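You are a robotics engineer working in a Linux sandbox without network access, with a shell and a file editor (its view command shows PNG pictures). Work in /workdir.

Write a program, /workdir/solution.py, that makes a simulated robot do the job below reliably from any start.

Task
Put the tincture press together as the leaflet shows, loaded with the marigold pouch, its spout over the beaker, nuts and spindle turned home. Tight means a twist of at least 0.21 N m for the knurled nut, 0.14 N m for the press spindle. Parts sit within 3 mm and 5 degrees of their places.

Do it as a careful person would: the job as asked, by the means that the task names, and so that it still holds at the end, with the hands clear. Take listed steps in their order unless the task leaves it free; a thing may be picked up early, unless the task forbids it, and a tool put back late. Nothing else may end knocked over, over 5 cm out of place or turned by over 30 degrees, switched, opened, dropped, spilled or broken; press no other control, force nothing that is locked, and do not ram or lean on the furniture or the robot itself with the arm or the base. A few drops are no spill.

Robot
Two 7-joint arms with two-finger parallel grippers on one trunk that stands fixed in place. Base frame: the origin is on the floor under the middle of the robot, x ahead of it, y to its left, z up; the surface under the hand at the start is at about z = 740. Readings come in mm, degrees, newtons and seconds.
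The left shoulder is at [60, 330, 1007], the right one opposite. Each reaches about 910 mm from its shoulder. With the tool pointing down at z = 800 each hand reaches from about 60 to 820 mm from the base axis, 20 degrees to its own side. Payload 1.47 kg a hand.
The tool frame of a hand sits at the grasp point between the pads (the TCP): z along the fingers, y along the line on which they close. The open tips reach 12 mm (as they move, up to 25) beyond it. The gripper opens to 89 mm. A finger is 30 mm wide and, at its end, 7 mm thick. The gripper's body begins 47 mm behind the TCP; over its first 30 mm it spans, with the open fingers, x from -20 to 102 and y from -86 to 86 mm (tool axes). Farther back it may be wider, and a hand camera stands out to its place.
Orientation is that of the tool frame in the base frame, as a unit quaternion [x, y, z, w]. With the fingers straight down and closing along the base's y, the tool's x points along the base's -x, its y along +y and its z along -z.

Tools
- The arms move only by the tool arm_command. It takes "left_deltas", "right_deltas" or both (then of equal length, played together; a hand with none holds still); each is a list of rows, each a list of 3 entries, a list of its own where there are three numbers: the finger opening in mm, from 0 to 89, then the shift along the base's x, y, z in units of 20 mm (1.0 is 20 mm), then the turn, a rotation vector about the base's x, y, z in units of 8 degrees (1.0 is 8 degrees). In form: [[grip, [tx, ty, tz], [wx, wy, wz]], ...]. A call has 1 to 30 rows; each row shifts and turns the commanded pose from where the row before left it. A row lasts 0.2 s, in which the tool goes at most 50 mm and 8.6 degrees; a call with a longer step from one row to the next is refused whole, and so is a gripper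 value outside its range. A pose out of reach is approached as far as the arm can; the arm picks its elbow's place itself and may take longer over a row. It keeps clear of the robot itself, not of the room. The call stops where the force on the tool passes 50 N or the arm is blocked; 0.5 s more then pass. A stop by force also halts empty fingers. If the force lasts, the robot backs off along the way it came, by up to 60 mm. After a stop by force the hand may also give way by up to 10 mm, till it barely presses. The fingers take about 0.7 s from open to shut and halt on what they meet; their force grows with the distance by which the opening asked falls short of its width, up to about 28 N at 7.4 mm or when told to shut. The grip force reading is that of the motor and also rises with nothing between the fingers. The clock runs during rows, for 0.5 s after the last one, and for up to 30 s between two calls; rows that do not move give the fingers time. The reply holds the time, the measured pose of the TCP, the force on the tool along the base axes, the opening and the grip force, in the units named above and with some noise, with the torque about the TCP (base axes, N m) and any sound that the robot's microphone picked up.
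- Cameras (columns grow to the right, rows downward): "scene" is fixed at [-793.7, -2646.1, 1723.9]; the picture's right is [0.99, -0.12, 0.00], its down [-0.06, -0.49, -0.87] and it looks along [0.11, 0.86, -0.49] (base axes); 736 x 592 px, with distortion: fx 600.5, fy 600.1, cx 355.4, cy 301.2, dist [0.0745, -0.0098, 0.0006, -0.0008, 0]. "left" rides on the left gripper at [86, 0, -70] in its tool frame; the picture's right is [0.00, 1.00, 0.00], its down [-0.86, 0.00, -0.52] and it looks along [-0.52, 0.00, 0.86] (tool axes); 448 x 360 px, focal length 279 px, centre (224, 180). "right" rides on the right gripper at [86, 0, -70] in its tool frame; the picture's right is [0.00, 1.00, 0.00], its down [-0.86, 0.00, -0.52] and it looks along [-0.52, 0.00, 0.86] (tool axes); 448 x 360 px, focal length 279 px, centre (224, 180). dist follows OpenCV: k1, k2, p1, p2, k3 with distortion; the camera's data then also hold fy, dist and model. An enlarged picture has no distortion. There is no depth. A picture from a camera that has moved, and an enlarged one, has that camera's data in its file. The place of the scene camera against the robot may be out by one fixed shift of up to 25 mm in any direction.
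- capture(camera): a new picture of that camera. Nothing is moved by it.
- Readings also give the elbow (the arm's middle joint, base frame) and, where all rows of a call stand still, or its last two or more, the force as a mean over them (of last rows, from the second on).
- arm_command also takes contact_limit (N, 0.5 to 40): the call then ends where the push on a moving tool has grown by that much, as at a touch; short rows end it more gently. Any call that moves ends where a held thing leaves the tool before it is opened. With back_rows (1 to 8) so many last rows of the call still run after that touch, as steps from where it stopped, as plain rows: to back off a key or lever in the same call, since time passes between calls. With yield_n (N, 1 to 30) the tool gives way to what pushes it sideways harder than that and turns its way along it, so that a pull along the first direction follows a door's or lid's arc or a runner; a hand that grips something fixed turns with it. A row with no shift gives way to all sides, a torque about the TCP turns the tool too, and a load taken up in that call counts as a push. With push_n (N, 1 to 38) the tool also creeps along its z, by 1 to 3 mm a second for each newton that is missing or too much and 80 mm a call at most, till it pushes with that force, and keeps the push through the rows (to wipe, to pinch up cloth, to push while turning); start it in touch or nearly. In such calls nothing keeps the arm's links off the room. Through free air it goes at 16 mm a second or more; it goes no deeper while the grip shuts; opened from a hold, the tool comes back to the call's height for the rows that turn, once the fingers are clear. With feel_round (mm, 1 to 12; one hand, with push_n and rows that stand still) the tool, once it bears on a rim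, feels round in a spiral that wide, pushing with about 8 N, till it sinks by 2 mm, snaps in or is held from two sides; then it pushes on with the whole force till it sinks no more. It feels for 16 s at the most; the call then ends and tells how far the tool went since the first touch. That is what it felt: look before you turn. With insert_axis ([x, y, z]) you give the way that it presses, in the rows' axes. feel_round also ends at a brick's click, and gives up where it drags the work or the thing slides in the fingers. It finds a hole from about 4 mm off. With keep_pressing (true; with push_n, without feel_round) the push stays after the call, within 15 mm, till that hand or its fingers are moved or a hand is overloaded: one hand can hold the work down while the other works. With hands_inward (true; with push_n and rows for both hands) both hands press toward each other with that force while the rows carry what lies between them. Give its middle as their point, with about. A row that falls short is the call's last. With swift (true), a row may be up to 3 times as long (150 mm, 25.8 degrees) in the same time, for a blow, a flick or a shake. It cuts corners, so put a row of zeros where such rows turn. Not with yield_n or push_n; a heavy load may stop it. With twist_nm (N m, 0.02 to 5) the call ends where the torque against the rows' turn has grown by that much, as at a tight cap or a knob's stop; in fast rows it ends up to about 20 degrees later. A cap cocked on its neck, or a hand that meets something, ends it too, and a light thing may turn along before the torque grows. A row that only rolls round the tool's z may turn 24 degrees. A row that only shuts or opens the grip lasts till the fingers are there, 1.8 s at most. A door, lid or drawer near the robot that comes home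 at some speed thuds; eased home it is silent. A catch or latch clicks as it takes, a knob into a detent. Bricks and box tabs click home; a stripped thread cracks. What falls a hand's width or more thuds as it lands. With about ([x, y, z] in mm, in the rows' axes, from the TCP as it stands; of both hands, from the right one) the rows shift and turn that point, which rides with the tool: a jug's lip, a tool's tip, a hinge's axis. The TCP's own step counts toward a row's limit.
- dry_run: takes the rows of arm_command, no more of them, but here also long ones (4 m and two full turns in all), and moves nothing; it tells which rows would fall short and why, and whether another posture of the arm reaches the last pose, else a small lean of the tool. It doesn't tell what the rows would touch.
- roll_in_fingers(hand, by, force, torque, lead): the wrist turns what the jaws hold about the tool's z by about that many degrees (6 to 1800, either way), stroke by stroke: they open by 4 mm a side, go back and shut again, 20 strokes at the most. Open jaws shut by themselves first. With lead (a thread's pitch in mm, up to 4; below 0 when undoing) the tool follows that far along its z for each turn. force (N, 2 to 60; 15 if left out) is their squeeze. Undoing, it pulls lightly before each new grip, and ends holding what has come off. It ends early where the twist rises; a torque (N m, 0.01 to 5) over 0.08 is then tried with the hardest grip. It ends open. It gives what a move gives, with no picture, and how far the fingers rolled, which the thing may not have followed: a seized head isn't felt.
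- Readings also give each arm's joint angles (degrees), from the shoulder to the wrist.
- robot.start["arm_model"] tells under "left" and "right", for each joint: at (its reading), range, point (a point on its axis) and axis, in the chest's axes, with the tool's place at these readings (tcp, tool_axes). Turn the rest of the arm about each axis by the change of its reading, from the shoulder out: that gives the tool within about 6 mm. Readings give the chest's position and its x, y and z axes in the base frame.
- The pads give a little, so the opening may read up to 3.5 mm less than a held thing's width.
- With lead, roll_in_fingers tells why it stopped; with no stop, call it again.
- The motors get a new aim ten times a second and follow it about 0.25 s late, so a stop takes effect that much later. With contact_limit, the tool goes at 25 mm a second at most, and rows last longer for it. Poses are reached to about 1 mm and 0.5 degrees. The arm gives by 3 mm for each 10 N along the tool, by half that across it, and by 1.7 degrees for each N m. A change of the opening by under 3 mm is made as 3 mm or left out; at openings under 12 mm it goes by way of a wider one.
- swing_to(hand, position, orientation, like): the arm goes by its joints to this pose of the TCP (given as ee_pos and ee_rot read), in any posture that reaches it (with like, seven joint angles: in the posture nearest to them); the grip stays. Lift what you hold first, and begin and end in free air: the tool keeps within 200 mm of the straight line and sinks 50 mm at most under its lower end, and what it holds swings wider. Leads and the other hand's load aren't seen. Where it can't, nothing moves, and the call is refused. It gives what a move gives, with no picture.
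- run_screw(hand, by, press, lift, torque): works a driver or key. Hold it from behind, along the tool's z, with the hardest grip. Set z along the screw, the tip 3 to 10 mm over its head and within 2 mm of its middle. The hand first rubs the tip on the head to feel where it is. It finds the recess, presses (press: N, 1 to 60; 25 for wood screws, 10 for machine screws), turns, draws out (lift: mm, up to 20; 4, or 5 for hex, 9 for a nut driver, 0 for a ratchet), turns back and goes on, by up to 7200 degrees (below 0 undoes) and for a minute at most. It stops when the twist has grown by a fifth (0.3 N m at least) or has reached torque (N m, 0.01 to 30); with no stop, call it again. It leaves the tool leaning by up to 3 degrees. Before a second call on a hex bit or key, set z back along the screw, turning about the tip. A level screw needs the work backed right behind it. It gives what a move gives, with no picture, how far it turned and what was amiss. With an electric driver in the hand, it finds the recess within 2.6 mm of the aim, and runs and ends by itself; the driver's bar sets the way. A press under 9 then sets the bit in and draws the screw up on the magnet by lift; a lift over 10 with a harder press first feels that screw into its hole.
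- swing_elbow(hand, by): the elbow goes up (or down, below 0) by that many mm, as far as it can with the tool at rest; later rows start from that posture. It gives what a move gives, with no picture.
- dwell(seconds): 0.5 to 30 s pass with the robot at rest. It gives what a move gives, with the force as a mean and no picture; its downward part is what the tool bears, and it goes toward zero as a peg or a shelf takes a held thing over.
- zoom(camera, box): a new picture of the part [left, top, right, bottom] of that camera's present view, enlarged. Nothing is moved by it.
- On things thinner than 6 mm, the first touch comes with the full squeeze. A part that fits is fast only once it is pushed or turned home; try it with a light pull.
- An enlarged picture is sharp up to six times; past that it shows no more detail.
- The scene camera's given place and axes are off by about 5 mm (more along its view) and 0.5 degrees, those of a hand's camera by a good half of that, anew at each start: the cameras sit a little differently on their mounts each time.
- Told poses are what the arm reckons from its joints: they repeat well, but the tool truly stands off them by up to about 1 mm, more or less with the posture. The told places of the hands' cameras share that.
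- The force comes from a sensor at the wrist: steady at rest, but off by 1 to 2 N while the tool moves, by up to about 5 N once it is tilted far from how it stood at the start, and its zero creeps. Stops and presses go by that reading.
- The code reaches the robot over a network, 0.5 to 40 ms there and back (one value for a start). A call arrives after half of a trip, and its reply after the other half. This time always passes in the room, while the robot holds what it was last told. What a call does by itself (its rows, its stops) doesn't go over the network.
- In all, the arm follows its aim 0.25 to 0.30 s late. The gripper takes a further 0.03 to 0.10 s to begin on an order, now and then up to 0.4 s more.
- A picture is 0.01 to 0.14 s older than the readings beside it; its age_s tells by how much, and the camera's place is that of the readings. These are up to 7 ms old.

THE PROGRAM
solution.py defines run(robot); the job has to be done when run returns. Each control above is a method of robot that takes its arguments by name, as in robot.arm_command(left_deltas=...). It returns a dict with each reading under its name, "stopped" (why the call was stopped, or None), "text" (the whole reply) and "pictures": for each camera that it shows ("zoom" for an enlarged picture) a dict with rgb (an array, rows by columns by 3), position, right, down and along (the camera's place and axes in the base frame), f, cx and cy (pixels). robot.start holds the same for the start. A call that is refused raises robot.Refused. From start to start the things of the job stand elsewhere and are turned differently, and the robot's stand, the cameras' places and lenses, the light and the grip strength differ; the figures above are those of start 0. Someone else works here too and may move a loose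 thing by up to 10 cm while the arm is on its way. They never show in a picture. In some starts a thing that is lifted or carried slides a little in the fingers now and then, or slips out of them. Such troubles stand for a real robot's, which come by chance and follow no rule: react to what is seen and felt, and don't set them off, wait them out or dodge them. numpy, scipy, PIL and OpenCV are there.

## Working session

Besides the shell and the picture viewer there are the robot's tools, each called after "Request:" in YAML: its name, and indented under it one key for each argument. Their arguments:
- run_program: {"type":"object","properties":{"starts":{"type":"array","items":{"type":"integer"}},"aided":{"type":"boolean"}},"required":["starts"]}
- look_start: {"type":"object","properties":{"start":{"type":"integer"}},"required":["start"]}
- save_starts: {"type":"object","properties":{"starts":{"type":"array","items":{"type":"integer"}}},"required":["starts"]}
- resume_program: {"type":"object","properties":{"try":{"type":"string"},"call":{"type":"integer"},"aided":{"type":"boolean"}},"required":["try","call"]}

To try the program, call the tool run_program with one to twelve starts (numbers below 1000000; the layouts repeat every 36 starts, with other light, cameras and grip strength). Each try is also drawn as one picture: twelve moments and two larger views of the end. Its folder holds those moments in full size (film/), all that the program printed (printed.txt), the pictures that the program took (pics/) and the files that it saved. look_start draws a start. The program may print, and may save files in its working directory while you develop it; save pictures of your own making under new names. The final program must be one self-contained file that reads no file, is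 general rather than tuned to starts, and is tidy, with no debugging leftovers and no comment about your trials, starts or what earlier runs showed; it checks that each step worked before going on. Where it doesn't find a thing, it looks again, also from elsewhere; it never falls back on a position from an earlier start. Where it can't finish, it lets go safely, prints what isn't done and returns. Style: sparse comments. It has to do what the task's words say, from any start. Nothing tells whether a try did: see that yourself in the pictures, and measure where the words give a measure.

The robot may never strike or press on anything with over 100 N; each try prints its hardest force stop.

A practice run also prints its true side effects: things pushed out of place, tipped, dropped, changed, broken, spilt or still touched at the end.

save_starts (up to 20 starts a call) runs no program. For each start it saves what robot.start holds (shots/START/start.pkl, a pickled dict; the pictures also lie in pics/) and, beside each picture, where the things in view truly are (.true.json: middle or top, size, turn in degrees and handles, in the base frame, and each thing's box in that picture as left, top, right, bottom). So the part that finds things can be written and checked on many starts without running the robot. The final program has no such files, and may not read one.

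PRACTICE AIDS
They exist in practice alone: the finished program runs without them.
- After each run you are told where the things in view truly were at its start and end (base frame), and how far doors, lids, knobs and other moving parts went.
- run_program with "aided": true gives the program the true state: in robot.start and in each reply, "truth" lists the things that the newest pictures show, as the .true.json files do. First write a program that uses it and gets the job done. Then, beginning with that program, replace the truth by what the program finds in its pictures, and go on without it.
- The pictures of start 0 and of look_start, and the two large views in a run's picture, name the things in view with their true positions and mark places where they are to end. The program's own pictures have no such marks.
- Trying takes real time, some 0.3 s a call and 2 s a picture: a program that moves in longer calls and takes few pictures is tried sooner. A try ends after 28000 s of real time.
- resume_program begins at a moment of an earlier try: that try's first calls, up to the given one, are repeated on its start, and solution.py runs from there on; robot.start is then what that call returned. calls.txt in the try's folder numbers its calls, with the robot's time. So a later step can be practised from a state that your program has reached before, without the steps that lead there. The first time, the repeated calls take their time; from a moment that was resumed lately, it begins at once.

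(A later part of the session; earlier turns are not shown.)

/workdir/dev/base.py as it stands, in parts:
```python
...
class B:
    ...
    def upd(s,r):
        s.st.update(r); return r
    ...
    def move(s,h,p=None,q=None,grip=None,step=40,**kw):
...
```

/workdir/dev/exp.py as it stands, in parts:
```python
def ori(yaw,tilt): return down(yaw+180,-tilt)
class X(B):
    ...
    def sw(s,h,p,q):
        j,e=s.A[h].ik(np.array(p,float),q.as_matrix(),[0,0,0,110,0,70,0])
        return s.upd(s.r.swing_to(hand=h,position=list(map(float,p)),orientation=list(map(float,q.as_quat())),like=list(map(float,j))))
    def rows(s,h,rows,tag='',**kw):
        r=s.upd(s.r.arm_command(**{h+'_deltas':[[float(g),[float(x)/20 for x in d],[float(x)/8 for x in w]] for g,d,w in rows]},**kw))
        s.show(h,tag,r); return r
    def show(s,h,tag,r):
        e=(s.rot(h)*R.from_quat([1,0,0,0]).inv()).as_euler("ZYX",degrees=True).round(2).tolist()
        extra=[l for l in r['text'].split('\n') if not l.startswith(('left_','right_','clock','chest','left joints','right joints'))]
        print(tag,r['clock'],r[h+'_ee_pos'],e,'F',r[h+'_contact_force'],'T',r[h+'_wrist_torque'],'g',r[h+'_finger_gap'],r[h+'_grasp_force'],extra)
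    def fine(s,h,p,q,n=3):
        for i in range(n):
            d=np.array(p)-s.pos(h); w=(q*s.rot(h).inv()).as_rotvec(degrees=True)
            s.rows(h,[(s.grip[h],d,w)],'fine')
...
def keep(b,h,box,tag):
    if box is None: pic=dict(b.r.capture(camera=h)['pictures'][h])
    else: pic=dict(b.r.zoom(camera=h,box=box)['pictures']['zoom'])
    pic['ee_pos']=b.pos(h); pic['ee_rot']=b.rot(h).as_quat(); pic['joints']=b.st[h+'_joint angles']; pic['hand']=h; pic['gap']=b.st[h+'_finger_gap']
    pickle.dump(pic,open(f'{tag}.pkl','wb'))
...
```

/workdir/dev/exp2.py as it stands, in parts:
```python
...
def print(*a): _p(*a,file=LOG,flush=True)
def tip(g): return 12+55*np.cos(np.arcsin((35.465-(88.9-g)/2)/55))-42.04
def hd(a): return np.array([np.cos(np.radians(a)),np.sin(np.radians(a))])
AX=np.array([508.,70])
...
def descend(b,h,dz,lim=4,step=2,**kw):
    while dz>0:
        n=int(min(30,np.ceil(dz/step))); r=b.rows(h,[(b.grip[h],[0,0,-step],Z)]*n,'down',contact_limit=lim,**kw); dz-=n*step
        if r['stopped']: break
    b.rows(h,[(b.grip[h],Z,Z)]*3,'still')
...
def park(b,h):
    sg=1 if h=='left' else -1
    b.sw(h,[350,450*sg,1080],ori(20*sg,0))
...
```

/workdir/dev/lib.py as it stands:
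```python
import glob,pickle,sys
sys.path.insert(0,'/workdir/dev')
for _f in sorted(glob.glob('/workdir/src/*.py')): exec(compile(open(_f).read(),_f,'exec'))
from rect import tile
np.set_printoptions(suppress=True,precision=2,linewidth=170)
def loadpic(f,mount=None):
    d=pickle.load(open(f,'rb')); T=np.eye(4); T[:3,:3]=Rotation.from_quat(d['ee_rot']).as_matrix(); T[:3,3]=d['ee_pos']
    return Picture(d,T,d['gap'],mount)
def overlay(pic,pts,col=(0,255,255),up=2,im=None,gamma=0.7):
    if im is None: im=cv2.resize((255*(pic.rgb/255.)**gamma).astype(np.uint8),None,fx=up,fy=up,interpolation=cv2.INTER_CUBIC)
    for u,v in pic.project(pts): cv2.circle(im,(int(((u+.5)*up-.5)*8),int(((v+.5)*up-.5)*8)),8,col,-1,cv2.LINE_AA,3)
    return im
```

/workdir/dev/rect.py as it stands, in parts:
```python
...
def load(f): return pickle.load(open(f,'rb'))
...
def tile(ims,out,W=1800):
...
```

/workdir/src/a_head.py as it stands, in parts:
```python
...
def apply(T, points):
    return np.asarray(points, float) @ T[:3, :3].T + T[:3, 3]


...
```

Request:
run_program:
  starts: [4]
  aided: true

```text
start 4: the program ran to its end; ended at 65 s after 70 calls; force stops 2, the hardest at 53 N; side effects: none; picture: runs/016_start4/film.png
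truly, at the start (base frame, mm): small beaker middle [607.0, 14.0, 759.0], turned 12.0 degrees; juice pan middle [372.0, 417.0, 750.0], turned -114.0 degrees; drain plate middle [649.0, 544.0, 746.0], turned -3.0 degrees; press basket middle [381.0, 225.0, 771.0], turned 169.0 degrees; marigold pouch middle [537.0, 264.0, 761.0], turned 75.0 degrees; pressing plate middle [326.0, -75.0, 752.0], turned -142.0 degrees; spacer tube middle [538.0, -105.0, 804.0], turned -90.0 degrees; spacer tube middle [538.0, -160.0, 804.0], turned -90.0 degrees; crossbar middle [374.0, -218.0, 752.0], turned 105.0 degrees; handwheel middle [640.0, -113.0, 750.0], turned 101.0 degrees; knurled nut middle [305.0, 92.0, 748.0], turned -68.0 degrees; knurled nut middle [558.0, -62.0, 748.0], turned -94.0 degrees; press spindle middle [538.0, -230.0, 802.0], turned -90.0 degrees; press base middle [476.0, 70.0, 846.0], turned -90.0 degrees
truly, at the end (base frame, mm): small beaker middle [607.0, 14.0, 759.0], turned 12.0 degrees; juice pan middle [379.0, 425.0, 750.0], turned -113.0 degrees; drain plate middle [649.0, 544.0, 746.0], turned -3.0 degrees; marigold pouch middle [537.0, 264.0, 761.0], turned 75.0 degrees; pressing plate middle [326.0, -75.0, 752.0], turned -142.0 degrees; spacer tube middle [538.0, -105.0, 804.0], turned -90.0 degrees; spacer tube middle [538.0, -160.0, 804.0], turned -90.0 degrees; crossbar middle [374.0, -218.0, 752.0], turned 105.0 degrees; handwheel middle [640.0, -113.0, 750.0], turned 101.0 degrees; knurled nut middle [558.0, -62.0, 748.0], turned -94.0 degrees; press spindle middle [538.0, -230.0, 802.0], turned -90.0 degrees; press base middle [476.0, 70.0, 846.0], turned -90.0 degrees
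```

```bash
cd /workdir; cat > dev/showlog.sh <<'E'
d=$(ls -d /workdir/runs/* | tail -1); [ -n "$1" ] && d=$(ls -d /workdir/runs/$1*); echo $d
cat $d/log.txt | grep -v '^fine' | cut -c1-260 | sed 's/; the commanded.*//; s/the force on the tool changed.*/CONTACT/'
E
bash dev/showlog.sh; python3 - <<'E'
import sys; sys.path.insert(0,'dev')
from lib import *
d=sorted(glob.glob('runs/*'))[-1]
fs=[f'{d}/{a}{i}.pkl' for a in('pin','wall','inner') for i in (0,1,2,3)]
tile([pickle.load(open(f,'rb'))['rgb'] for f in fs],'/tmp/m.png',1810)
E
```

```text
/workdir/runs/016_start4
w0 [([372.0, 417.0, 750.0], -114.0, 0, [740.0, 760.0])]
tare 8.3 [382.3, 409.9, 775.8] [-24.13, 0.02, -0.47] F [-0.7, -0.8, 4.5] T [0.03, 0.1, 0.0] g 31.5 1.0 ['stops so far: 1, the hardest at 53 N']
pin0 [([392.0, 447.0, 750.0], -116.0, 0, [740.0, 760.0])]
close 9.7 [382.7, 410.1, 776.4] [-24.13, 0.02, -0.47] F [-0.6, 1.0, 5.4] T [0.02, 0.05, -0.03] g 0.0 22.9 ['stops so far: 1, the hardest at 53 N']
still 10.7 [382.7, 410.1, 776.4] [-24.13, 0.02, -0.47] F [-0.8, 1.0, 5.3] T [0.03, 0.03, -0.02] g 0.0 22.7 ['stops so far: 1, the hardest at 53 N']
pin1 [([392.0, 448.0, 750.0], -115.0, 0, [740.0, 760.0])]
lift 13.6 [382.0, 410.1, 798.7] [-24.13, 0.02, -0.47] F [0.2, -0.3, -0.2] T [0.04, 0.03, 0.0] g 0.0 22.1 ['stops so far: 1, the hardest at 53 N']
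pin2 [([391.0, 447.0, 750.0], -115.0, 0, [740.0, 760.0])]
shake 16.0 [381.6, 410.2, 798.6] [-24.13, 0.02, -0.47] F [0.0, -0.5, 0.1] T [0.07, 0.0, 0.0] g 0.0 23.2 ['stops so far: 1, the hardest at 53 N']
pin3 [([391.0, 447.0, 750.0], -115.0, 0, [740.0, 760.0])]
down 19.4 [382.7, 410.2, 776.4] [-24.13, -0.01, -0.58] F [0.0, -0.4, -0.1] T [0.06, 0.0, -0.01] g 0.0 22.2 ['stops so far: 1, the hardest at 53 N', "stopped in row 13 (left hand): CONTACT
still 20.5 [382.7, 410.2, 776.4] [-24.13, 0.02, -0.47] F [0.0, -0.5, -0.1] T [0.06, 0.0, 0.0] g 0.0 23.4 ['stops so far: 1, the hardest at 53 N']
open 21.5 [382.8, 410.3, 776.8] [-24.13, 0.02, -0.47] F [0.1, 0.0, 1.3] T [0.08, 0.01, 0.0] g 30.0 0.1 ['stops so far: 1, the hardest at 53 N']
w1 [([382.0, 434.0, 750.0], -112.0, 0, [740.0, 760.0])]
tare 29.0 [439.4, 411.5, 769.5] [-112.17, 0.1, 0.06] F [-0.5, -0.6, 1.4] T [0.03, 0.0, 0.01] g 20.1 0.0 ['stops so far: 1, the hardest at 53 N']
wall0 [([382.0, 435.0, 750.0], -112.0, 0, [740.0, 760.0])]
close 30.3 [439.2, 411.4, 769.4] [-112.02, -0.06, 0.1] F [-0.3, -0.6, 0.3] T [-0.14, 0.04, 0.01] g 4.9 26.1 ['stops so far: 1, the hardest at 53 N']
still 31.2 [439.3, 411.5, 769.4] [-112.18, -0.06, 0.1] F [-0.7, -0.5, 0.7] T [-0.12, 0.07, 0.0] g 4.9 26.5 ['stops so far: 1, the hardest at 53 N']
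wall1 [([384.0, 434.0, 750.0], -112.0, 0, [740.0, 760.0])]
lift 34.1 [439.2, 411.1, 793.2] [-112.18, 0.06, -0.1] F [-0.2, -0.6, -1.8] T [0.05, -0.11, 0.0] g 4.9 26.4 ['stops so far: 1, the hardest at 53 N']
wall2 [([383.0, 433.0, 774.0], -112.0, 0, [764.0, 784.0])]
shake 36.5 [439.4, 411.5, 792.9] [-112.18, 0.06, -0.1] F [0.0, 0.0, -1.9] T [-0.04, -0.09, 0.0] g 4.9 26.5 ['stops so far: 1, the hardest at 53 N']
wall3 [([384.0, 434.0, 774.0], -112.0, 0, [763.0, 784.0])]
down 40.1 [439.7, 410.9, 769.5] [-112.18, 0.06, -0.1] F [0.0, -0.2, -1.9] T [0.0, -0.08, -0.01] g 4.9 26.0 ['stops so far: 1, the hardest at 53 N', "stopped in row 13 (left hand): CONTACT
still 41.2 [439.9, 411.0, 769.7] [-112.18, 0.06, -0.1] F [-0.1, -0.1, -1.9] T [-0.02, -0.1, 0.0] g 4.9 26.3 ['stops so far: 1, the hardest at 53 N']
open 42.2 [440.0, 411.0, 769.8] [-112.18, 0.06, -0.1] F [0.0, -0.2, 0.1] T [0.03, 0.0, 0.0] g 20.1 0.0 ['stops so far: 1, the hardest at 53 N']
w2 [([385.0, 433.0, 750.0], -112.0, 0, [740.0, 760.0])]
stopped stopped in row 2 (left hand): the force on the tool passed its limit at 50 N (the readings are from after the stop)
tare 51.2 [397.5, 430.4, 758.9] [-21.9, 0.01, 1.86] F [-2.5, -2.6, 22.2] T [-0.02, 0.03, 0.03] g 73.7 11.3 ['stops so far: 2, the hardest at 53 N']
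inner0 [([387.0, 436.0, 750.0], -112.0, 0, [740.0, 760.0])]
close 53.8 [398.3, 431.0, 763.0] [-21.9, -0.05, 1.53] F [-0.1, 0.4, 1.1] T [0.03, -0.05, -0.02] g 89.3 0.1 ['stops so far: 2, the hardest at 53 N']
still 54.8 [398.3, 430.9, 763.0] [-21.9, -0.05, 1.53] F [0.3, 0.6, 1.3] T [0.02, -0.07, -0.01] g 89.3 0.0 ['stops so far: 2, the hardest at 53 N']
inner1 [([386.0, 434.0, 750.0], -113.0, 0, [740.0, 760.0])]
lift 57.6 [392.8, 430.3, 773.0] [-21.89, 0.53, 1.53] F [0.1, -0.5, 0.2] T [0.08, 0.02, 0.0] g 88.9 0.0 ['stops so far: 2, the hardest at 53 N']
inner2 [([380.0, 430.0, 750.0], -113.0, 0, [740.0, 760.0])]
shake 60.1 [393.0, 430.5, 773.8] [-21.89, 0.78, 1.6] F [-0.3, -0.3, 0.1] T [0.04, -0.03, 0.0] g 88.9 0.1 ['stops so far: 2, the hardest at 53 N']
inner3 [([380.0, 430.0, 750.0], -113.0, 0, [740.0, 760.0])]
down 61.5 [393.8, 430.9, 770.7] [-21.67, 0.59, 1.87] F [-0.2, -0.3, 0.9] T [0.07, -0.04, -0.01] g 88.9 0.4 ['stops so far: 2, the hardest at 53 N', "stopped in row 4 (left hand): CONTACT
still 62.7 [393.5, 430.2, 770.7] [-21.67, 0.59, 1.87] F [0.1, 0.4, 0.8] T [0.07, -0.05, 0.0] g 88.9 0.2 ['stops so far: 2, the hardest at 53 N']
open 63.9 [396.0, 431.8, 776.2] [-21.67, 0.07, 2.79] F [0.7, 2.2, 9.9] T [0.41, -0.13, 0.02] g 71.4 3.8 ['stops so far: 2, the hardest at 53 N']
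```

View /tmp/m.png

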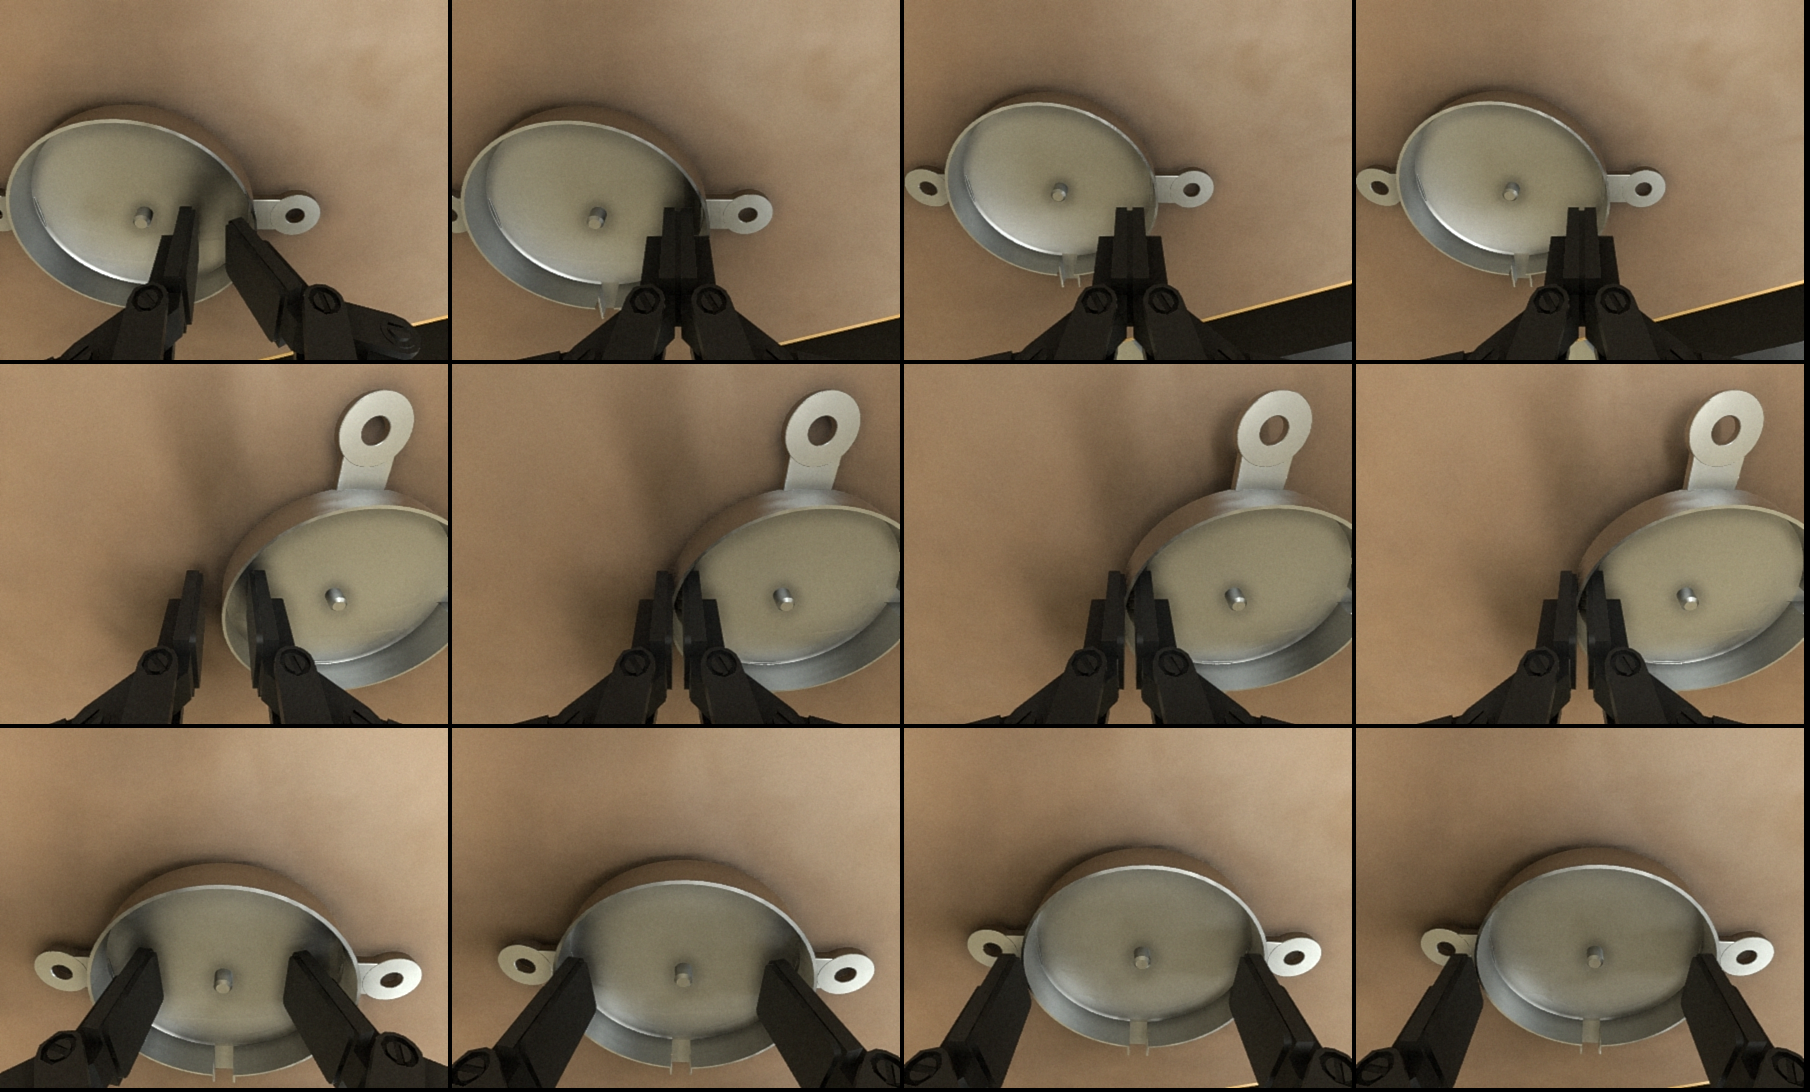

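```bash
cd /workdir
cat >> dev/exp2.py <<'E'
def truth(b,h,name,xy):
    r=b.r.capture(camera=h); L=[t for t in r.get('truth',[]) if name in t['name']]
    L.sort(key=lambda t:np.hypot(*(np.array(t['centre'][:2])-xy)))
    print('truth',name,[(t['centre'],t['yaw'],t['tilt'],t['foot_top_z']) for t in L]); return L[0] if L else None
def pick(b,h,name,xy,ztip,w,yaw,op=None,top=1040,tilt=0,off=lambda t:0):
    op=op or min(89,w+25); q=ori(yaw,tilt); zt=q.apply([0,0,tip(w)]); xy=np.array(xy,float)
    b.sw(h,[*xy,1040],q); b.move(h,np.r_[xy,ztip+60]-zt,q,grip=op)
    t=truth(b,h,name,xy); xy=np.array(t['centre'][:2])+off(t)
    b.move(h,np.r_[xy,ztip+5]-zt,q); b.fine(h,np.r_[xy,ztip]-zt,q,2)
    b.grip[h]=0; b.rows(h,[(0,Z,Z)],'close'); b.rows(h,[(0,Z,Z)]*3,'still')
    b.move(h,np.r_[xy-zt[:2],top],q); b.rows(h,[(0,Z,Z)]*3,'lifted'); keep(b,h,None,f'p{b.n}_held'); b.n+=1
    truth(b,h,name,xy)
    return -zt[:2]
def place(b,h,xy,z0,dz,yaw,op,top=1040,step=2,tilt=0,w=18):
    q=ori(yaw,tilt); xy=xy-q.apply([0,0,tip(w)])[:2]; b.move(h,[*xy,top],q); b.move(h,[*xy,z0],q); b.fine(h,[*xy,z0],q,2); keep(b,h,None,f'p{b.n}_hover'); b.n+=1
    descend(b,h,dz,step=step); keep(b,h,None,f'p{b.n}_down'); b.n+=1
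    if op:
        b.grip[h]=op; b.rows(h,[(op,Z,Z)],'open'); b.move(h,[*xy,1040]); keep(b,h,None,f'p{b.n}_after'); b.n+=1
E
cat dev/base.py dev/kin.py dev/exp.py dev/exp2.py > solution.py; cat >> solution.py <<'E'
def run(robot):
    b=X(robot)
    park(b,'left')
    print('beaker'); pick(b,'right','beaker',(607,14),762,42,0); place(b,'right',AX+[-80.2,0],820,30,90,60); park(b,'right')
    print('pan'); pick(b,'left','pan',(420,395),744.5,5,-114,op=22,off=lambda t:62*hd(t['yaw']+90)); place(b,'left',AX+[50.5,0],990,180,-90,22,step=4)
    print('drain'); pick(b,'left','drain',(649,544),743,52,0); place(b,'left',AX,850,30,-55,64)
    print('basket'); pick(b,'left','basket',(381,225),784,58,0); place(b,'left',AX,890,35,-55,72)
    print('pouch'); pick(b,'left','pouch',(537,264),770,48,0); place(b,'left',AX,925,50,-55,62); park(b,'left')
    print('pp'); pick(b,'right','pressing',(326,-75),750,24,0); place(b,'right',AX,905,35,55,34)
    print('tube'); pick(b,'right','tube',(538,-105),842,18,20,top=1090,tilt=20); place(b,'right',AX+[0,72],1075,160,45,34,top=1090,step=4,tilt=20)
    print('tube'); pick(b,'right','tube',(538,-160),842,18,0,top=1100); place(b,'right',AX+[0,-72],1080,165,0,34,top=1100,step=4)
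    print('bar'); pick(b,'right','crossbar',(374,-218),744,28,105); place(b,'right',AX,987,60,90,44)
    print('nut'); pick(b,'right','nut',(558,-62),746,27,90); place(b,'right',AX+[0,-72],990,15,90,0,step=1)
E
```

```text
(no output)
```

Request:
run_program:
  starts: [4]
  aided: true

```text
start 4: the program ran to its end; ended at 271 s after 232 calls; force stops 0; side effects: press nut1 is still touched; picture: runs/017_start4/film.png
truly, at the start (base frame, mm): small beaker middle [607.0, 14.0, 759.0], turned 12.0 degrees; juice pan middle [372.0, 417.0, 750.0], turned -114.0 degrees; drain plate middle [649.0, 544.0, 746.0], turned -3.0 degrees; press basket middle [381.0, 225.0, 771.0], turned 169.0 degrees; marigold pouch middle [537.0, 264.0, 761.0], turned 75.0 degrees; pressing plate middle [326.0, -75.0, 752.0], turned -142.0 degrees; spacer tube middle [538.0, -105.0, 804.0], turned -90.0 degrees; spacer tube middle [538.0, -160.0, 804.0], turned -90.0 degrees; crossbar middle [374.0, -218.0, 752.0], turned 105.0 degrees; handwheel middle [640.0, -113.0, 750.0], turned 101.0 degrees; knurled nut middle [305.0, 92.0, 748.0], turned -68.0 degrees; knurled nut middle [558.0, -62.0, 748.0], turned -94.0 degrees; press spindle middle [538.0, -230.0, 802.0], turned -90.0 degrees; press base middle [476.0, 70.0, 846.0], turned -90.0 degrees
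truly, at the end (base frame, mm): small beaker middle [428.0, 70.0, 773.0], turned 103.0 degrees; juice pan middle [496.0, 69.0, 808.0], turned -90.0 degrees; press basket middle [507.0, 69.0, 833.0], turned 114.0 degrees; marigold pouch middle [507.0, 68.0, 835.0], turned 21.0 degrees; pressing plate middle [508.0, 70.0, 868.0], turned -87.0 degrees; spacer tube middle [508.0, 142.0, 859.0], turned -67.0 degrees; spacer tube middle [508.0, -1.0, 859.0], turned -89.0 degrees; crossbar middle [508.0, 70.0, 927.0], turned 90.0 degrees; handwheel middle [640.0, -113.0, 750.0], turned 101.0 degrees; knurled nut middle [305.0, 92.0, 748.0], turned -68.0 degrees; knurled nut middle [508.0, -2.0, 952.0], turned -94.0 degrees; press spindle middle [538.0, -230.0, 802.0], turned -90.0 degrees; press base middle [476.0, 70.0, 846.0], turned -90.0 degrees; leaflet middle [767.0, 169.0, 873.0], turned -96.0 degrees
```

```bash
cd /workdir; bash dev/showlog.sh | grep -v '^still\|^close'; tail -3 $(ls -d runs/* | tail -1)/calls.txt | cut -c1-200; python3 - <<'E'
import sys; sys.path.insert(0,'dev')
from lib import *
d=sorted(glob.glob('runs/*'))[-1]
fs=sorted(glob.glob(f'{d}/p*_hover.pkl')+glob.glob(f'{d}/p*_down.pkl'),key=lambda f:int(f.split('/p')[-1].split('_')[0]))
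tile([pickle.load(open(f,'rb'))['rgb'] for f in fs],'/tmp/m.png',1810)
E
```

```text
/workdir/runs/017_start4
beaker
truth beaker [([607.0, 14.0, 759.0], 12.0, 0, [740.0, 778.0])]
lifted 19.4 [606.9, 13.6, 1039.5] [0.11, -0.11, -0.0] F [-0.2, 0.0, -0.5] T [-0.01, -0.03, 0.0] g 40.7 27.8 []
truth beaker [([607.0, 14.0, 1014.0], 12.0, 1, [994.0, 1033.0])]
down 29.1 [428.1, 69.7, 798.8] [90.32, 0.08, 0.08] F [-0.2, 0.0, -0.2] T [0.02, -0.03, 0.0] g 40.7 27.8 ["stopped in row 13 (right hand): CONTACT
open 31.2 [427.0, 70.1, 799.0] [90.32, -0.32, -0.0] F [0.0, 0.1, -0.3] T [-0.02, 0.0, 0.0] g 60.0 0.1 []
pan
truth pan [([372.0, 417.0, 750.0], -114.0, 0, [740.0, 760.0])]
lifted 49.0 [428.8, 392.5, 1039.8] [-113.92, 0.06, -0.1] F [0.3, -0.2, -1.8] T [-0.02, -0.03, -0.01] g 4.9 26.8 []
truth pan [([374.0, 417.0, 1020.0], -114.0, 0, [1010.0, 1031.0])]
down 57.3 [557.9, 70.2, 978.7] [-90.16, 0.16, -0.0] F [-1.8, -0.5, -1.9] T [0.13, -0.04, -0.06] g 4.9 26.3 ["stopped in row 5 (left hand): CONTACT
open 59.4 [559.0, 70.1, 979.0] [-89.84, 0.24, 0.08] F [-0.2, -0.4, 0.1] T [0.05, -0.03, 0.0] g 22.0 0.0 []
drain
truth drain [([649.0, 544.0, 746.0], -3.0, 0, [740.0, 752.0])]
lifted 72.6 [649.0, 543.6, 1040.0] [-0.11, 0.11, -0.23] F [-0.1, -0.4, -0.1] T [0.05, 0.0, -0.02] g 52.1 28.0 []
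truth drain [([649.0, 543.0, 1021.0], -4.0, 0, [1015.0, 1028.0])]
down 83.9 [508.3, 68.8, 826.5] [-55.03, -0.05, 0.15] F [0.1, -0.2, 0.5] T [0.05, -0.02, 0.0] g 52.1 27.2 ["stopped in row 14 (left hand): CONTACT
open 86.0 [508.2, 68.8, 826.5] [-55.03, -0.1, 0.31] F [-0.1, -0.2, 0.2] T [0.03, -0.01, -0.01] g 63.8 0.1 []
basket
truth basket [([381.0, 225.0, 771.0], 169.0, 0, [740.0, 802.0])]
lifted 99.7 [381.1, 224.7, 1039.3] [0.11, 0.11, 0.0] F [-0.1, -0.6, -0.9] T [0.09, -0.01, -0.01] g 57.4 27.9 []
truth basket [([381.0, 224.0, 1005.0], 170.0, 0, [974.0, 1036.0])]
down 108.0 [507.6, 69.6, 867.5] [-55.28, -0.46, -0.15] F [0.0, -0.5, 0.5] T [0.05, -0.02, 0.0] g 57.4 27.4 ["stopped in row 14 (left hand): CONTACT
open 110.1 [507.6, 69.6, 867.5] [-55.44, -0.46, -0.14] F [-0.3, -0.5, 0.2] T [0.07, -0.04, -0.01] g 71.8 0.0 []
pouch
truth pouch [([537.0, 264.0, 761.0], 75.0, 0, [740.0, 782.0])]
lifted 124.9 [537.6, 263.8, 1040.0] [-0.34, -0.23, 0.0] F [-0.3, -0.2, -0.6] T [0.02, -0.04, 0.0] g 46.4 27.5 []
truth pouch [([537.0, 263.0, 1008.0], 75.0, 0, [987.0, 1029.0])]
down 134.5 [508.3, 70.3, 887.7] [-55.03, -0.05, -0.1] F [0.0, -0.4, 0.5] T [0.06, -0.07, 0.0] g 46.4 27.3 ["stopped in row 21 (left hand): CONTACT
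open 137.5 [508.2, 70.2, 886.5] [-55.03, -0.05, -0.1] F [-0.2, -0.2, 0.3] T [0.02, -0.03, -0.01] g 62.3 0.0 []
pp
truth pressing [([326.0, -75.0, 752.0], -142.0, 0, [740.0, 764.0])]
lifted 154.7 [325.4, -75.4, 1039.5] [-0.23, -0.12, -0.23] F [0.1, -0.3, -1.0] T [0.04, 0.02, 0.0] g 23.6 27.4 []
truth pressing [([325.0, -75.0, 1016.0], -142.0, 0, [1004.0, 1028.0])]
down 163.8 [508.2, 70.1, 891.5] [54.77, 0.1, 0.05] F [-0.3, -0.2, 0.4] T [0.01, -0.04, 0.0] g 23.6 27.9 ["stopped in row 10 (right hand): CONTACT
open 165.9 [507.7, 69.3, 891.7] [54.77, 0.1, 0.05] F [-0.4, 0.0, -0.1] T [-0.01, -0.07, 0.0] g 33.8 0.0 []
tube
truth tube [([538.0, -105.0, 804.0], -90.0, 0, [748.0, 860.0]), ([538.0, -160.0, 804.0], -90.0, 0, [748.0, 860.0])]
lifted 178.2 [529.5, -107.7, 1089.9] [19.76, -20.0, 0.02] F [0.1, -0.1, -1.7] T [0.01, 0.0, 0.0] g 16.7 28.1 []
truth tube [([537.0, -105.0, 1028.0], -92.0, 0, [972.0, 1084.0]), ([538.0, -160.0, 804.0], -90.0, 0, [748.0, 860.0])]
down 189.2 [502.1, 136.0, 954.6] [45.22, -20.32, -0.36] F [0.2, 0.6, -1.7] T [-0.1, 0.01, -0.02] g 16.7 27.7 []
down 191.9 [502.8, 136.5, 920.5] [45.2, -20.36, -0.24] F [0.5, -0.1, 0.0] T [0.02, 0.05, 0.02] g 16.7 28.0 ["stopped in row 10 (right hand): CONTACT
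open 194.1 [501.9, 136.4, 920.6] [45.2, -20.36, -0.24] F [0.4, 0.0, 0.3] T [-0.03, 0.06, 0.01] g 34.6 0.0 []
tube
truth tube [([538.0, -160.0, 804.0], -90.0, 0, [748.0, 860.0]), ([508.0, 142.0, 859.0], -67.0, 0, [803.0, 915.0])]
lifted 206.1 [537.0, -159.5, 1100.6] [-0.34, 0.0, 0.46] F [-0.1, -0.1, -1.7] T [0.01, -0.01, 0.0] g 17.9 28.1 []
truth tube [([538.0, -158.0, 1038.0], -90.0, 1, [981.0, 1094.0]), ([508.0, 142.0, 859.0], -67.0, 0, [803.0, 915.0])]
down 216.8 [508.7, -1.5, 959.4] [0.46, -0.34, 0.11] F [0.0, 0.1, -1.9] T [-0.02, 0.0, 0.0] g 17.9 27.8 []
down 219.7 [508.7, -1.6, 921.9] [0.46, -0.34, 0.23] F [-0.1, -0.3, -0.4] T [0.04, 0.01, 0.0] g 17.9 28.1 ["stopped in row 12 (right hand): CONTACT
open 221.9 [508.7, -1.6, 921.9] [0.46, -0.34, 0.23] F [0.1, -0.3, -0.5] T [0.04, 0.0, 0.0] g 33.4 0.0 []
bar
truth crossbar [([374.0, -218.0, 752.0], 105.0, 0, [740.0, 764.0])]
lifted 236.1 [374.3, -217.6, 1040.2] [104.95, -0.09, 0.07] F [-0.3, -0.1, -2.3] T [0.01, -0.04, -0.01] g 28.1 28.6 []
truth crossbar [([374.0, -218.0, 1024.0], 105.0, 0, [1012.0, 1037.0])]
down 246.4 [508.4, 70.1, 943.0] [90.16, 0.08, -0.08] F [-0.4, 0.0, -2.0] T [0.02, -0.08, -0.01] g 28.1 28.3 ["stopped in row 25 (right hand): CONTACT
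open 248.6 [507.7, 69.7, 943.1] [90.16, 0.16, -0.16] F [-0.1, 0.0, -0.3] T [0.0, -0.01, 0.0] g 43.7 0.0 []
nut
truth nut [([558.0, -62.0, 748.0], -94.0, 0, [740.0, 756.0]), ([305.0, 92.0, 748.0], -68.0, 0, [740.0, 756.0])]
lifted 262.4 [558.1, -62.3, 1039.5] [89.68, 0.16, -0.32] F [-0.1, -0.1, -0.7] T [0.01, -0.01, 0.0] g 28.1 27.7 []
truth nut [([558.0, -62.0, 1017.0], -94.0, 0, [1009.0, 1025.0]), ([305.0, 92.0, 748.0], -68.0, 0, [740.0, 756.0])]
down 269.6 [507.8, -2.0, 975.1] [89.68, -0.24, -0.08] F [-0.3, -0.1, -0.7] T [0.01, -0.04, 0.0] g 28.1 27.8 []
230 269.6 s arm_command
231 270.8 s arm_command
232 270.8 s capture
```

View /tmp/m.png

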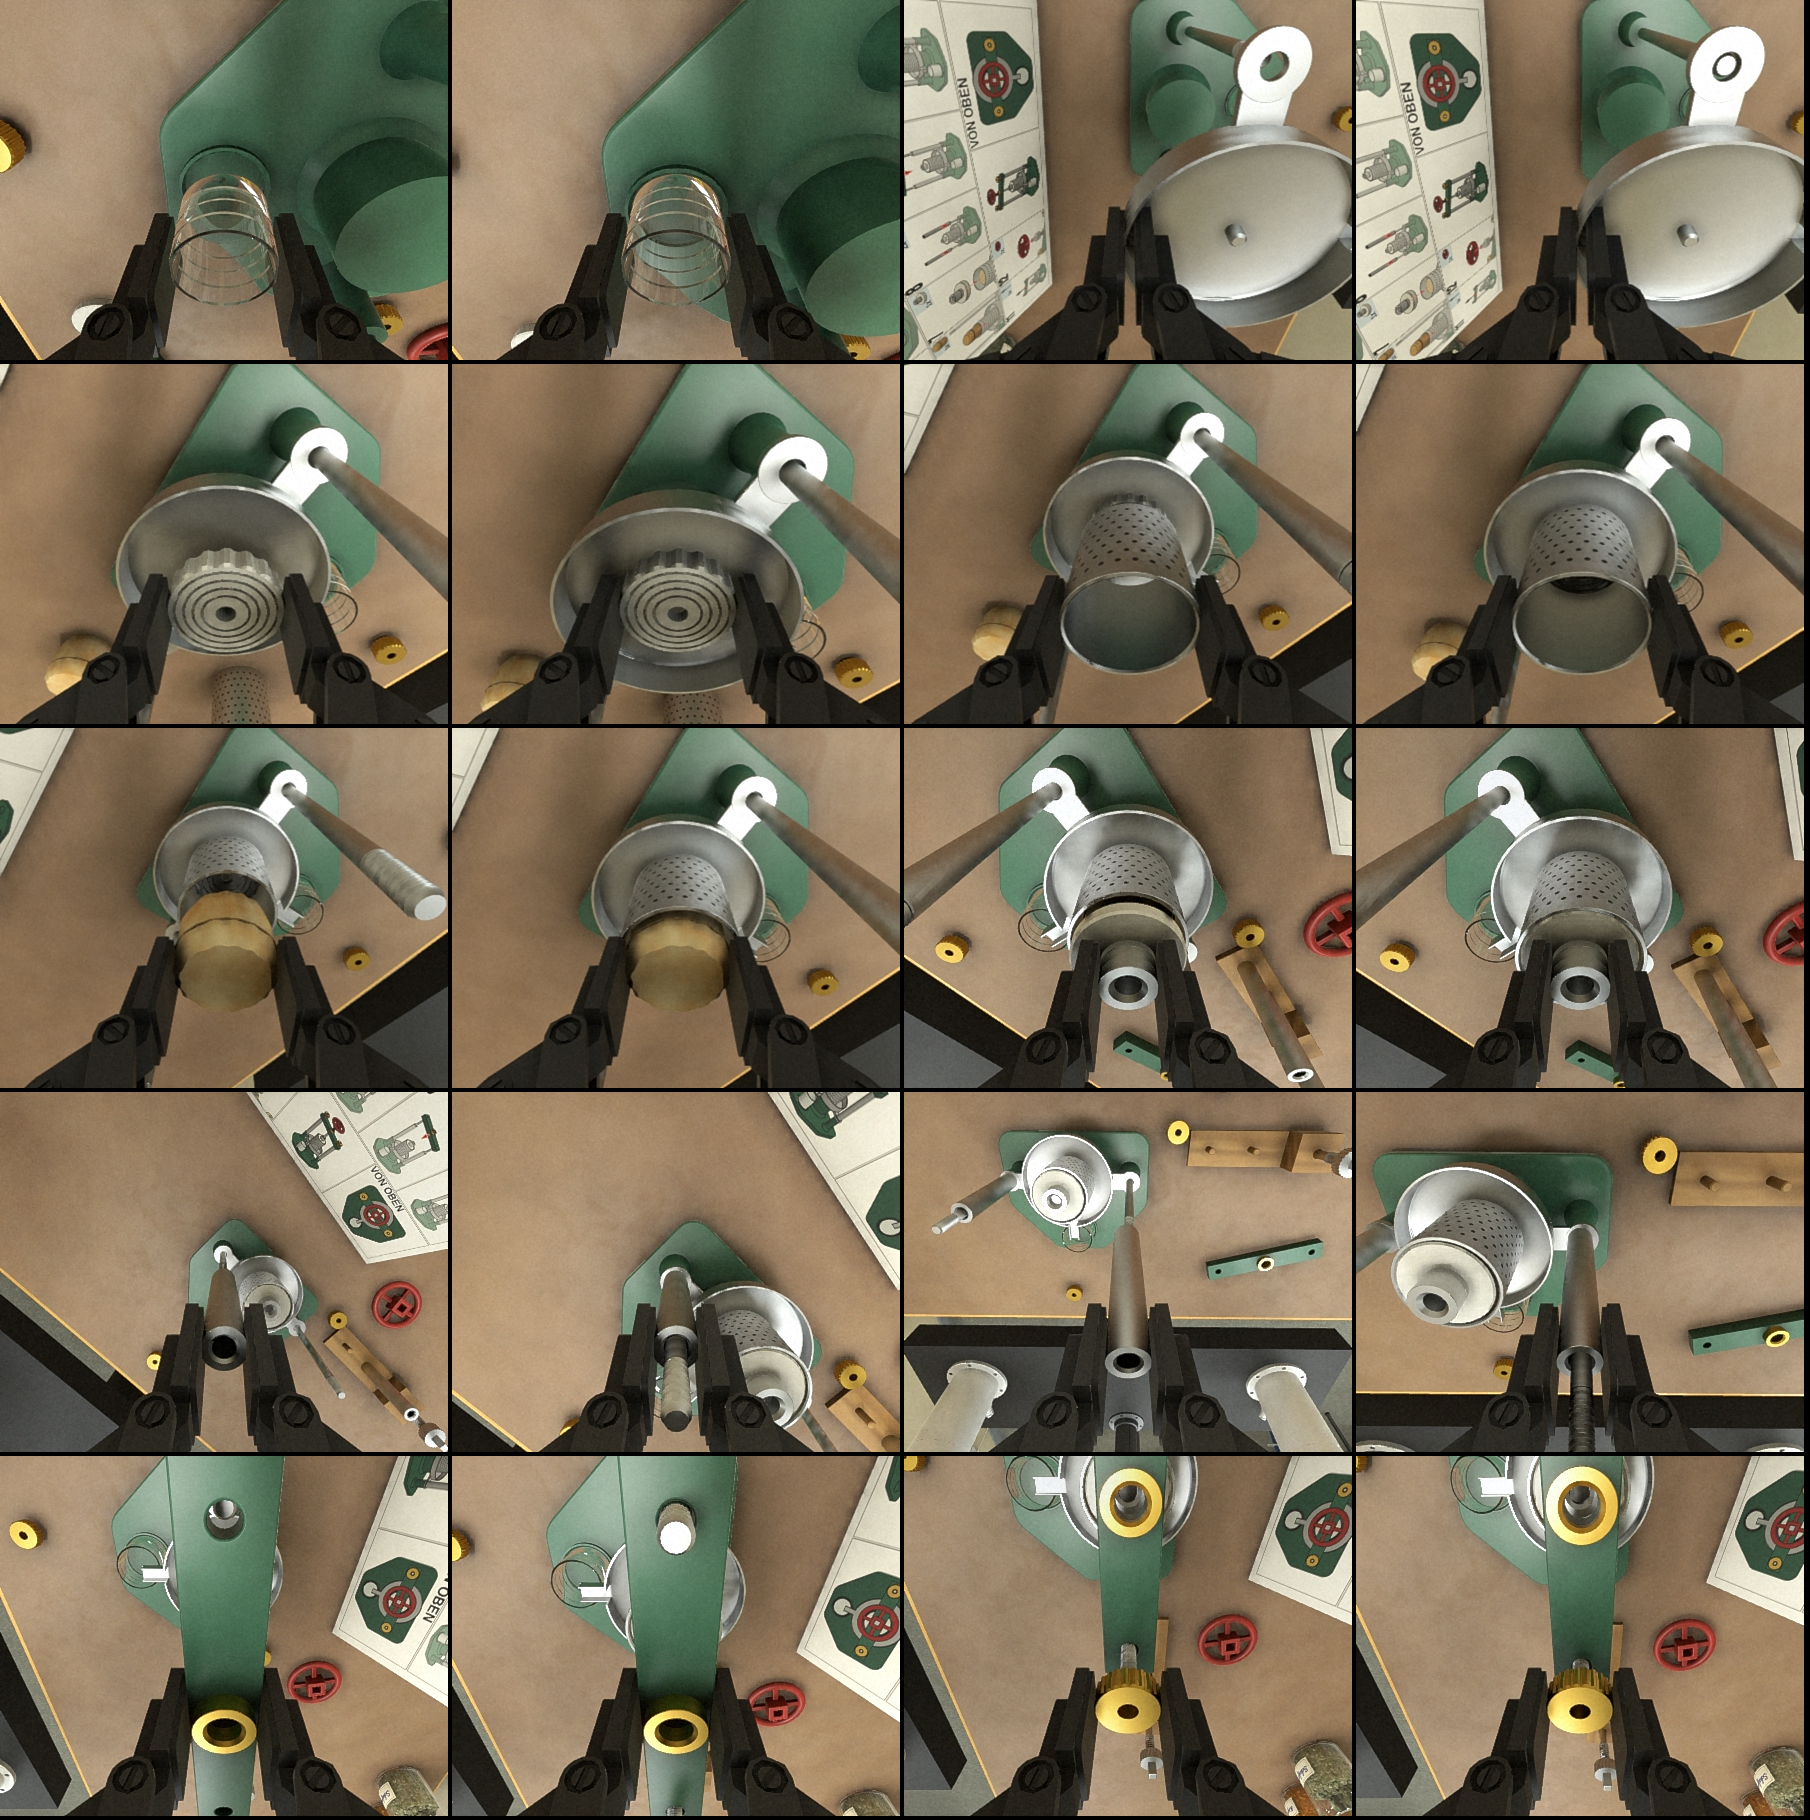

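```bash
cd /workdir
cat dev/base.py dev/kin.py dev/exp.py dev/exp2.py > solution.py; cat >> solution.py <<'E'
def run(robot):
    st=pickle.load(open('/workdir/shots/4/start.pkl','rb'))
    b=X(robot,st); h='right'; b.grip[h]=0
    b.rows(h,[(0,Z,Z)]*2,'still')
    descend(b,h,15,step=1); truth(b,h,'nut',AX)
    for k in range(4):
        b.rows(h,[(0,Z,[0,0,-22.5])]*2,'turn',push_n=3); 
    truth(b,h,'nut',AX); print(b.st[h+'_joint angles'])
    b.rows(h,[(0,[0,0,.5],Z)]*4,'pull',contact_limit=3); b.rows(h,[(0,Z,Z)]*2,'still')
    for k in range(3):
        r=b.upd(robot.roll_in_fingers(hand=h,by=360,force=15,lead=1.25,torque=0.3)); b.show(h,'roll',r); truth(b,h,'nut',AX); print(b.st[h+'_joint angles'])
    for k in range(3):
        r=b.upd(robot.roll_in_fingers(hand=h,by=1800,force=15,lead=1.25,torque=0.3)); b.show(h,'roll',r); truth(b,h,'nut',AX); print(b.st[h+'_joint angles']); print(r['text'])
        if 'twist' in r['text']: break
E
```

```text
(no output)
```

Request:
resume_program:
  try: "017_start4"
  call: 231
  aided: true

```text
start 4: the program ran to its end; ended at 444 s after 21 calls; force stops 0; side effects: none; picture: runs/018_start4/film.png
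truly, at the start (base frame, mm): small beaker middle [607.0, 14.0, 759.0], turned 12.0 degrees; juice pan middle [372.0, 417.0, 750.0], turned -114.0 degrees; drain plate middle [649.0, 544.0, 746.0], turned -3.0 degrees; press basket middle [381.0, 225.0, 771.0], turned 169.0 degrees; marigold pouch middle [537.0, 264.0, 761.0], turned 75.0 degrees; pressing plate middle [326.0, -75.0, 752.0], turned -142.0 degrees; spacer tube middle [538.0, -105.0, 804.0], turned -90.0 degrees; spacer tube middle [538.0, -160.0, 804.0], turned -90.0 degrees; crossbar middle [374.0, -218.0, 752.0], turned 105.0 degrees; handwheel middle [640.0, -113.0, 750.0], turned 101.0 degrees; knurled nut middle [305.0, 92.0, 748.0], turned -68.0 degrees; knurled nut middle [558.0, -62.0, 748.0], turned -94.0 degrees; press spindle middle [538.0, -230.0, 802.0], turned -90.0 degrees; press base middle [476.0, 70.0, 846.0], turned -90.0 degrees
truly, at the end (base frame, mm): small beaker middle [428.0, 70.0, 773.0], turned 103.0 degrees; juice pan middle [496.0, 69.0, 808.0], turned -90.0 degrees; drain plate middle [508.0, 69.0, 808.0], turned -59.0 degrees; press basket middle [507.0, 69.0, 833.0], turned 114.0 degrees; marigold pouch middle [507.0, 68.0, 835.0], turned 21.0 degrees; pressing plate middle [508.0, 70.0, 868.0], turned -87.0 degrees; spacer tube middle [508.0, 142.0, 859.0], turned -67.0 degrees; spacer tube middle [508.0, -1.0, 859.0], turned -90.0 degrees; crossbar middle [508.0, 70.0, 927.0], turned 90.0 degrees; handwheel middle [640.0, -113.0, 750.0], turned 101.0 degrees; knurled nut middle [305.0, 92.0, 748.0], turned -68.0 degrees; knurled nut middle [508.0, -2.0, 939.0], turned -111.0 degrees; press spindle middle [538.0, -230.0, 802.0], turned -90.0 degrees; press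 base middle [476.0, 70.0, 846.0], turned -90.0 degrees; leaflet middle [767.0, 169.0, 873.0], turned -96.0 degrees
```

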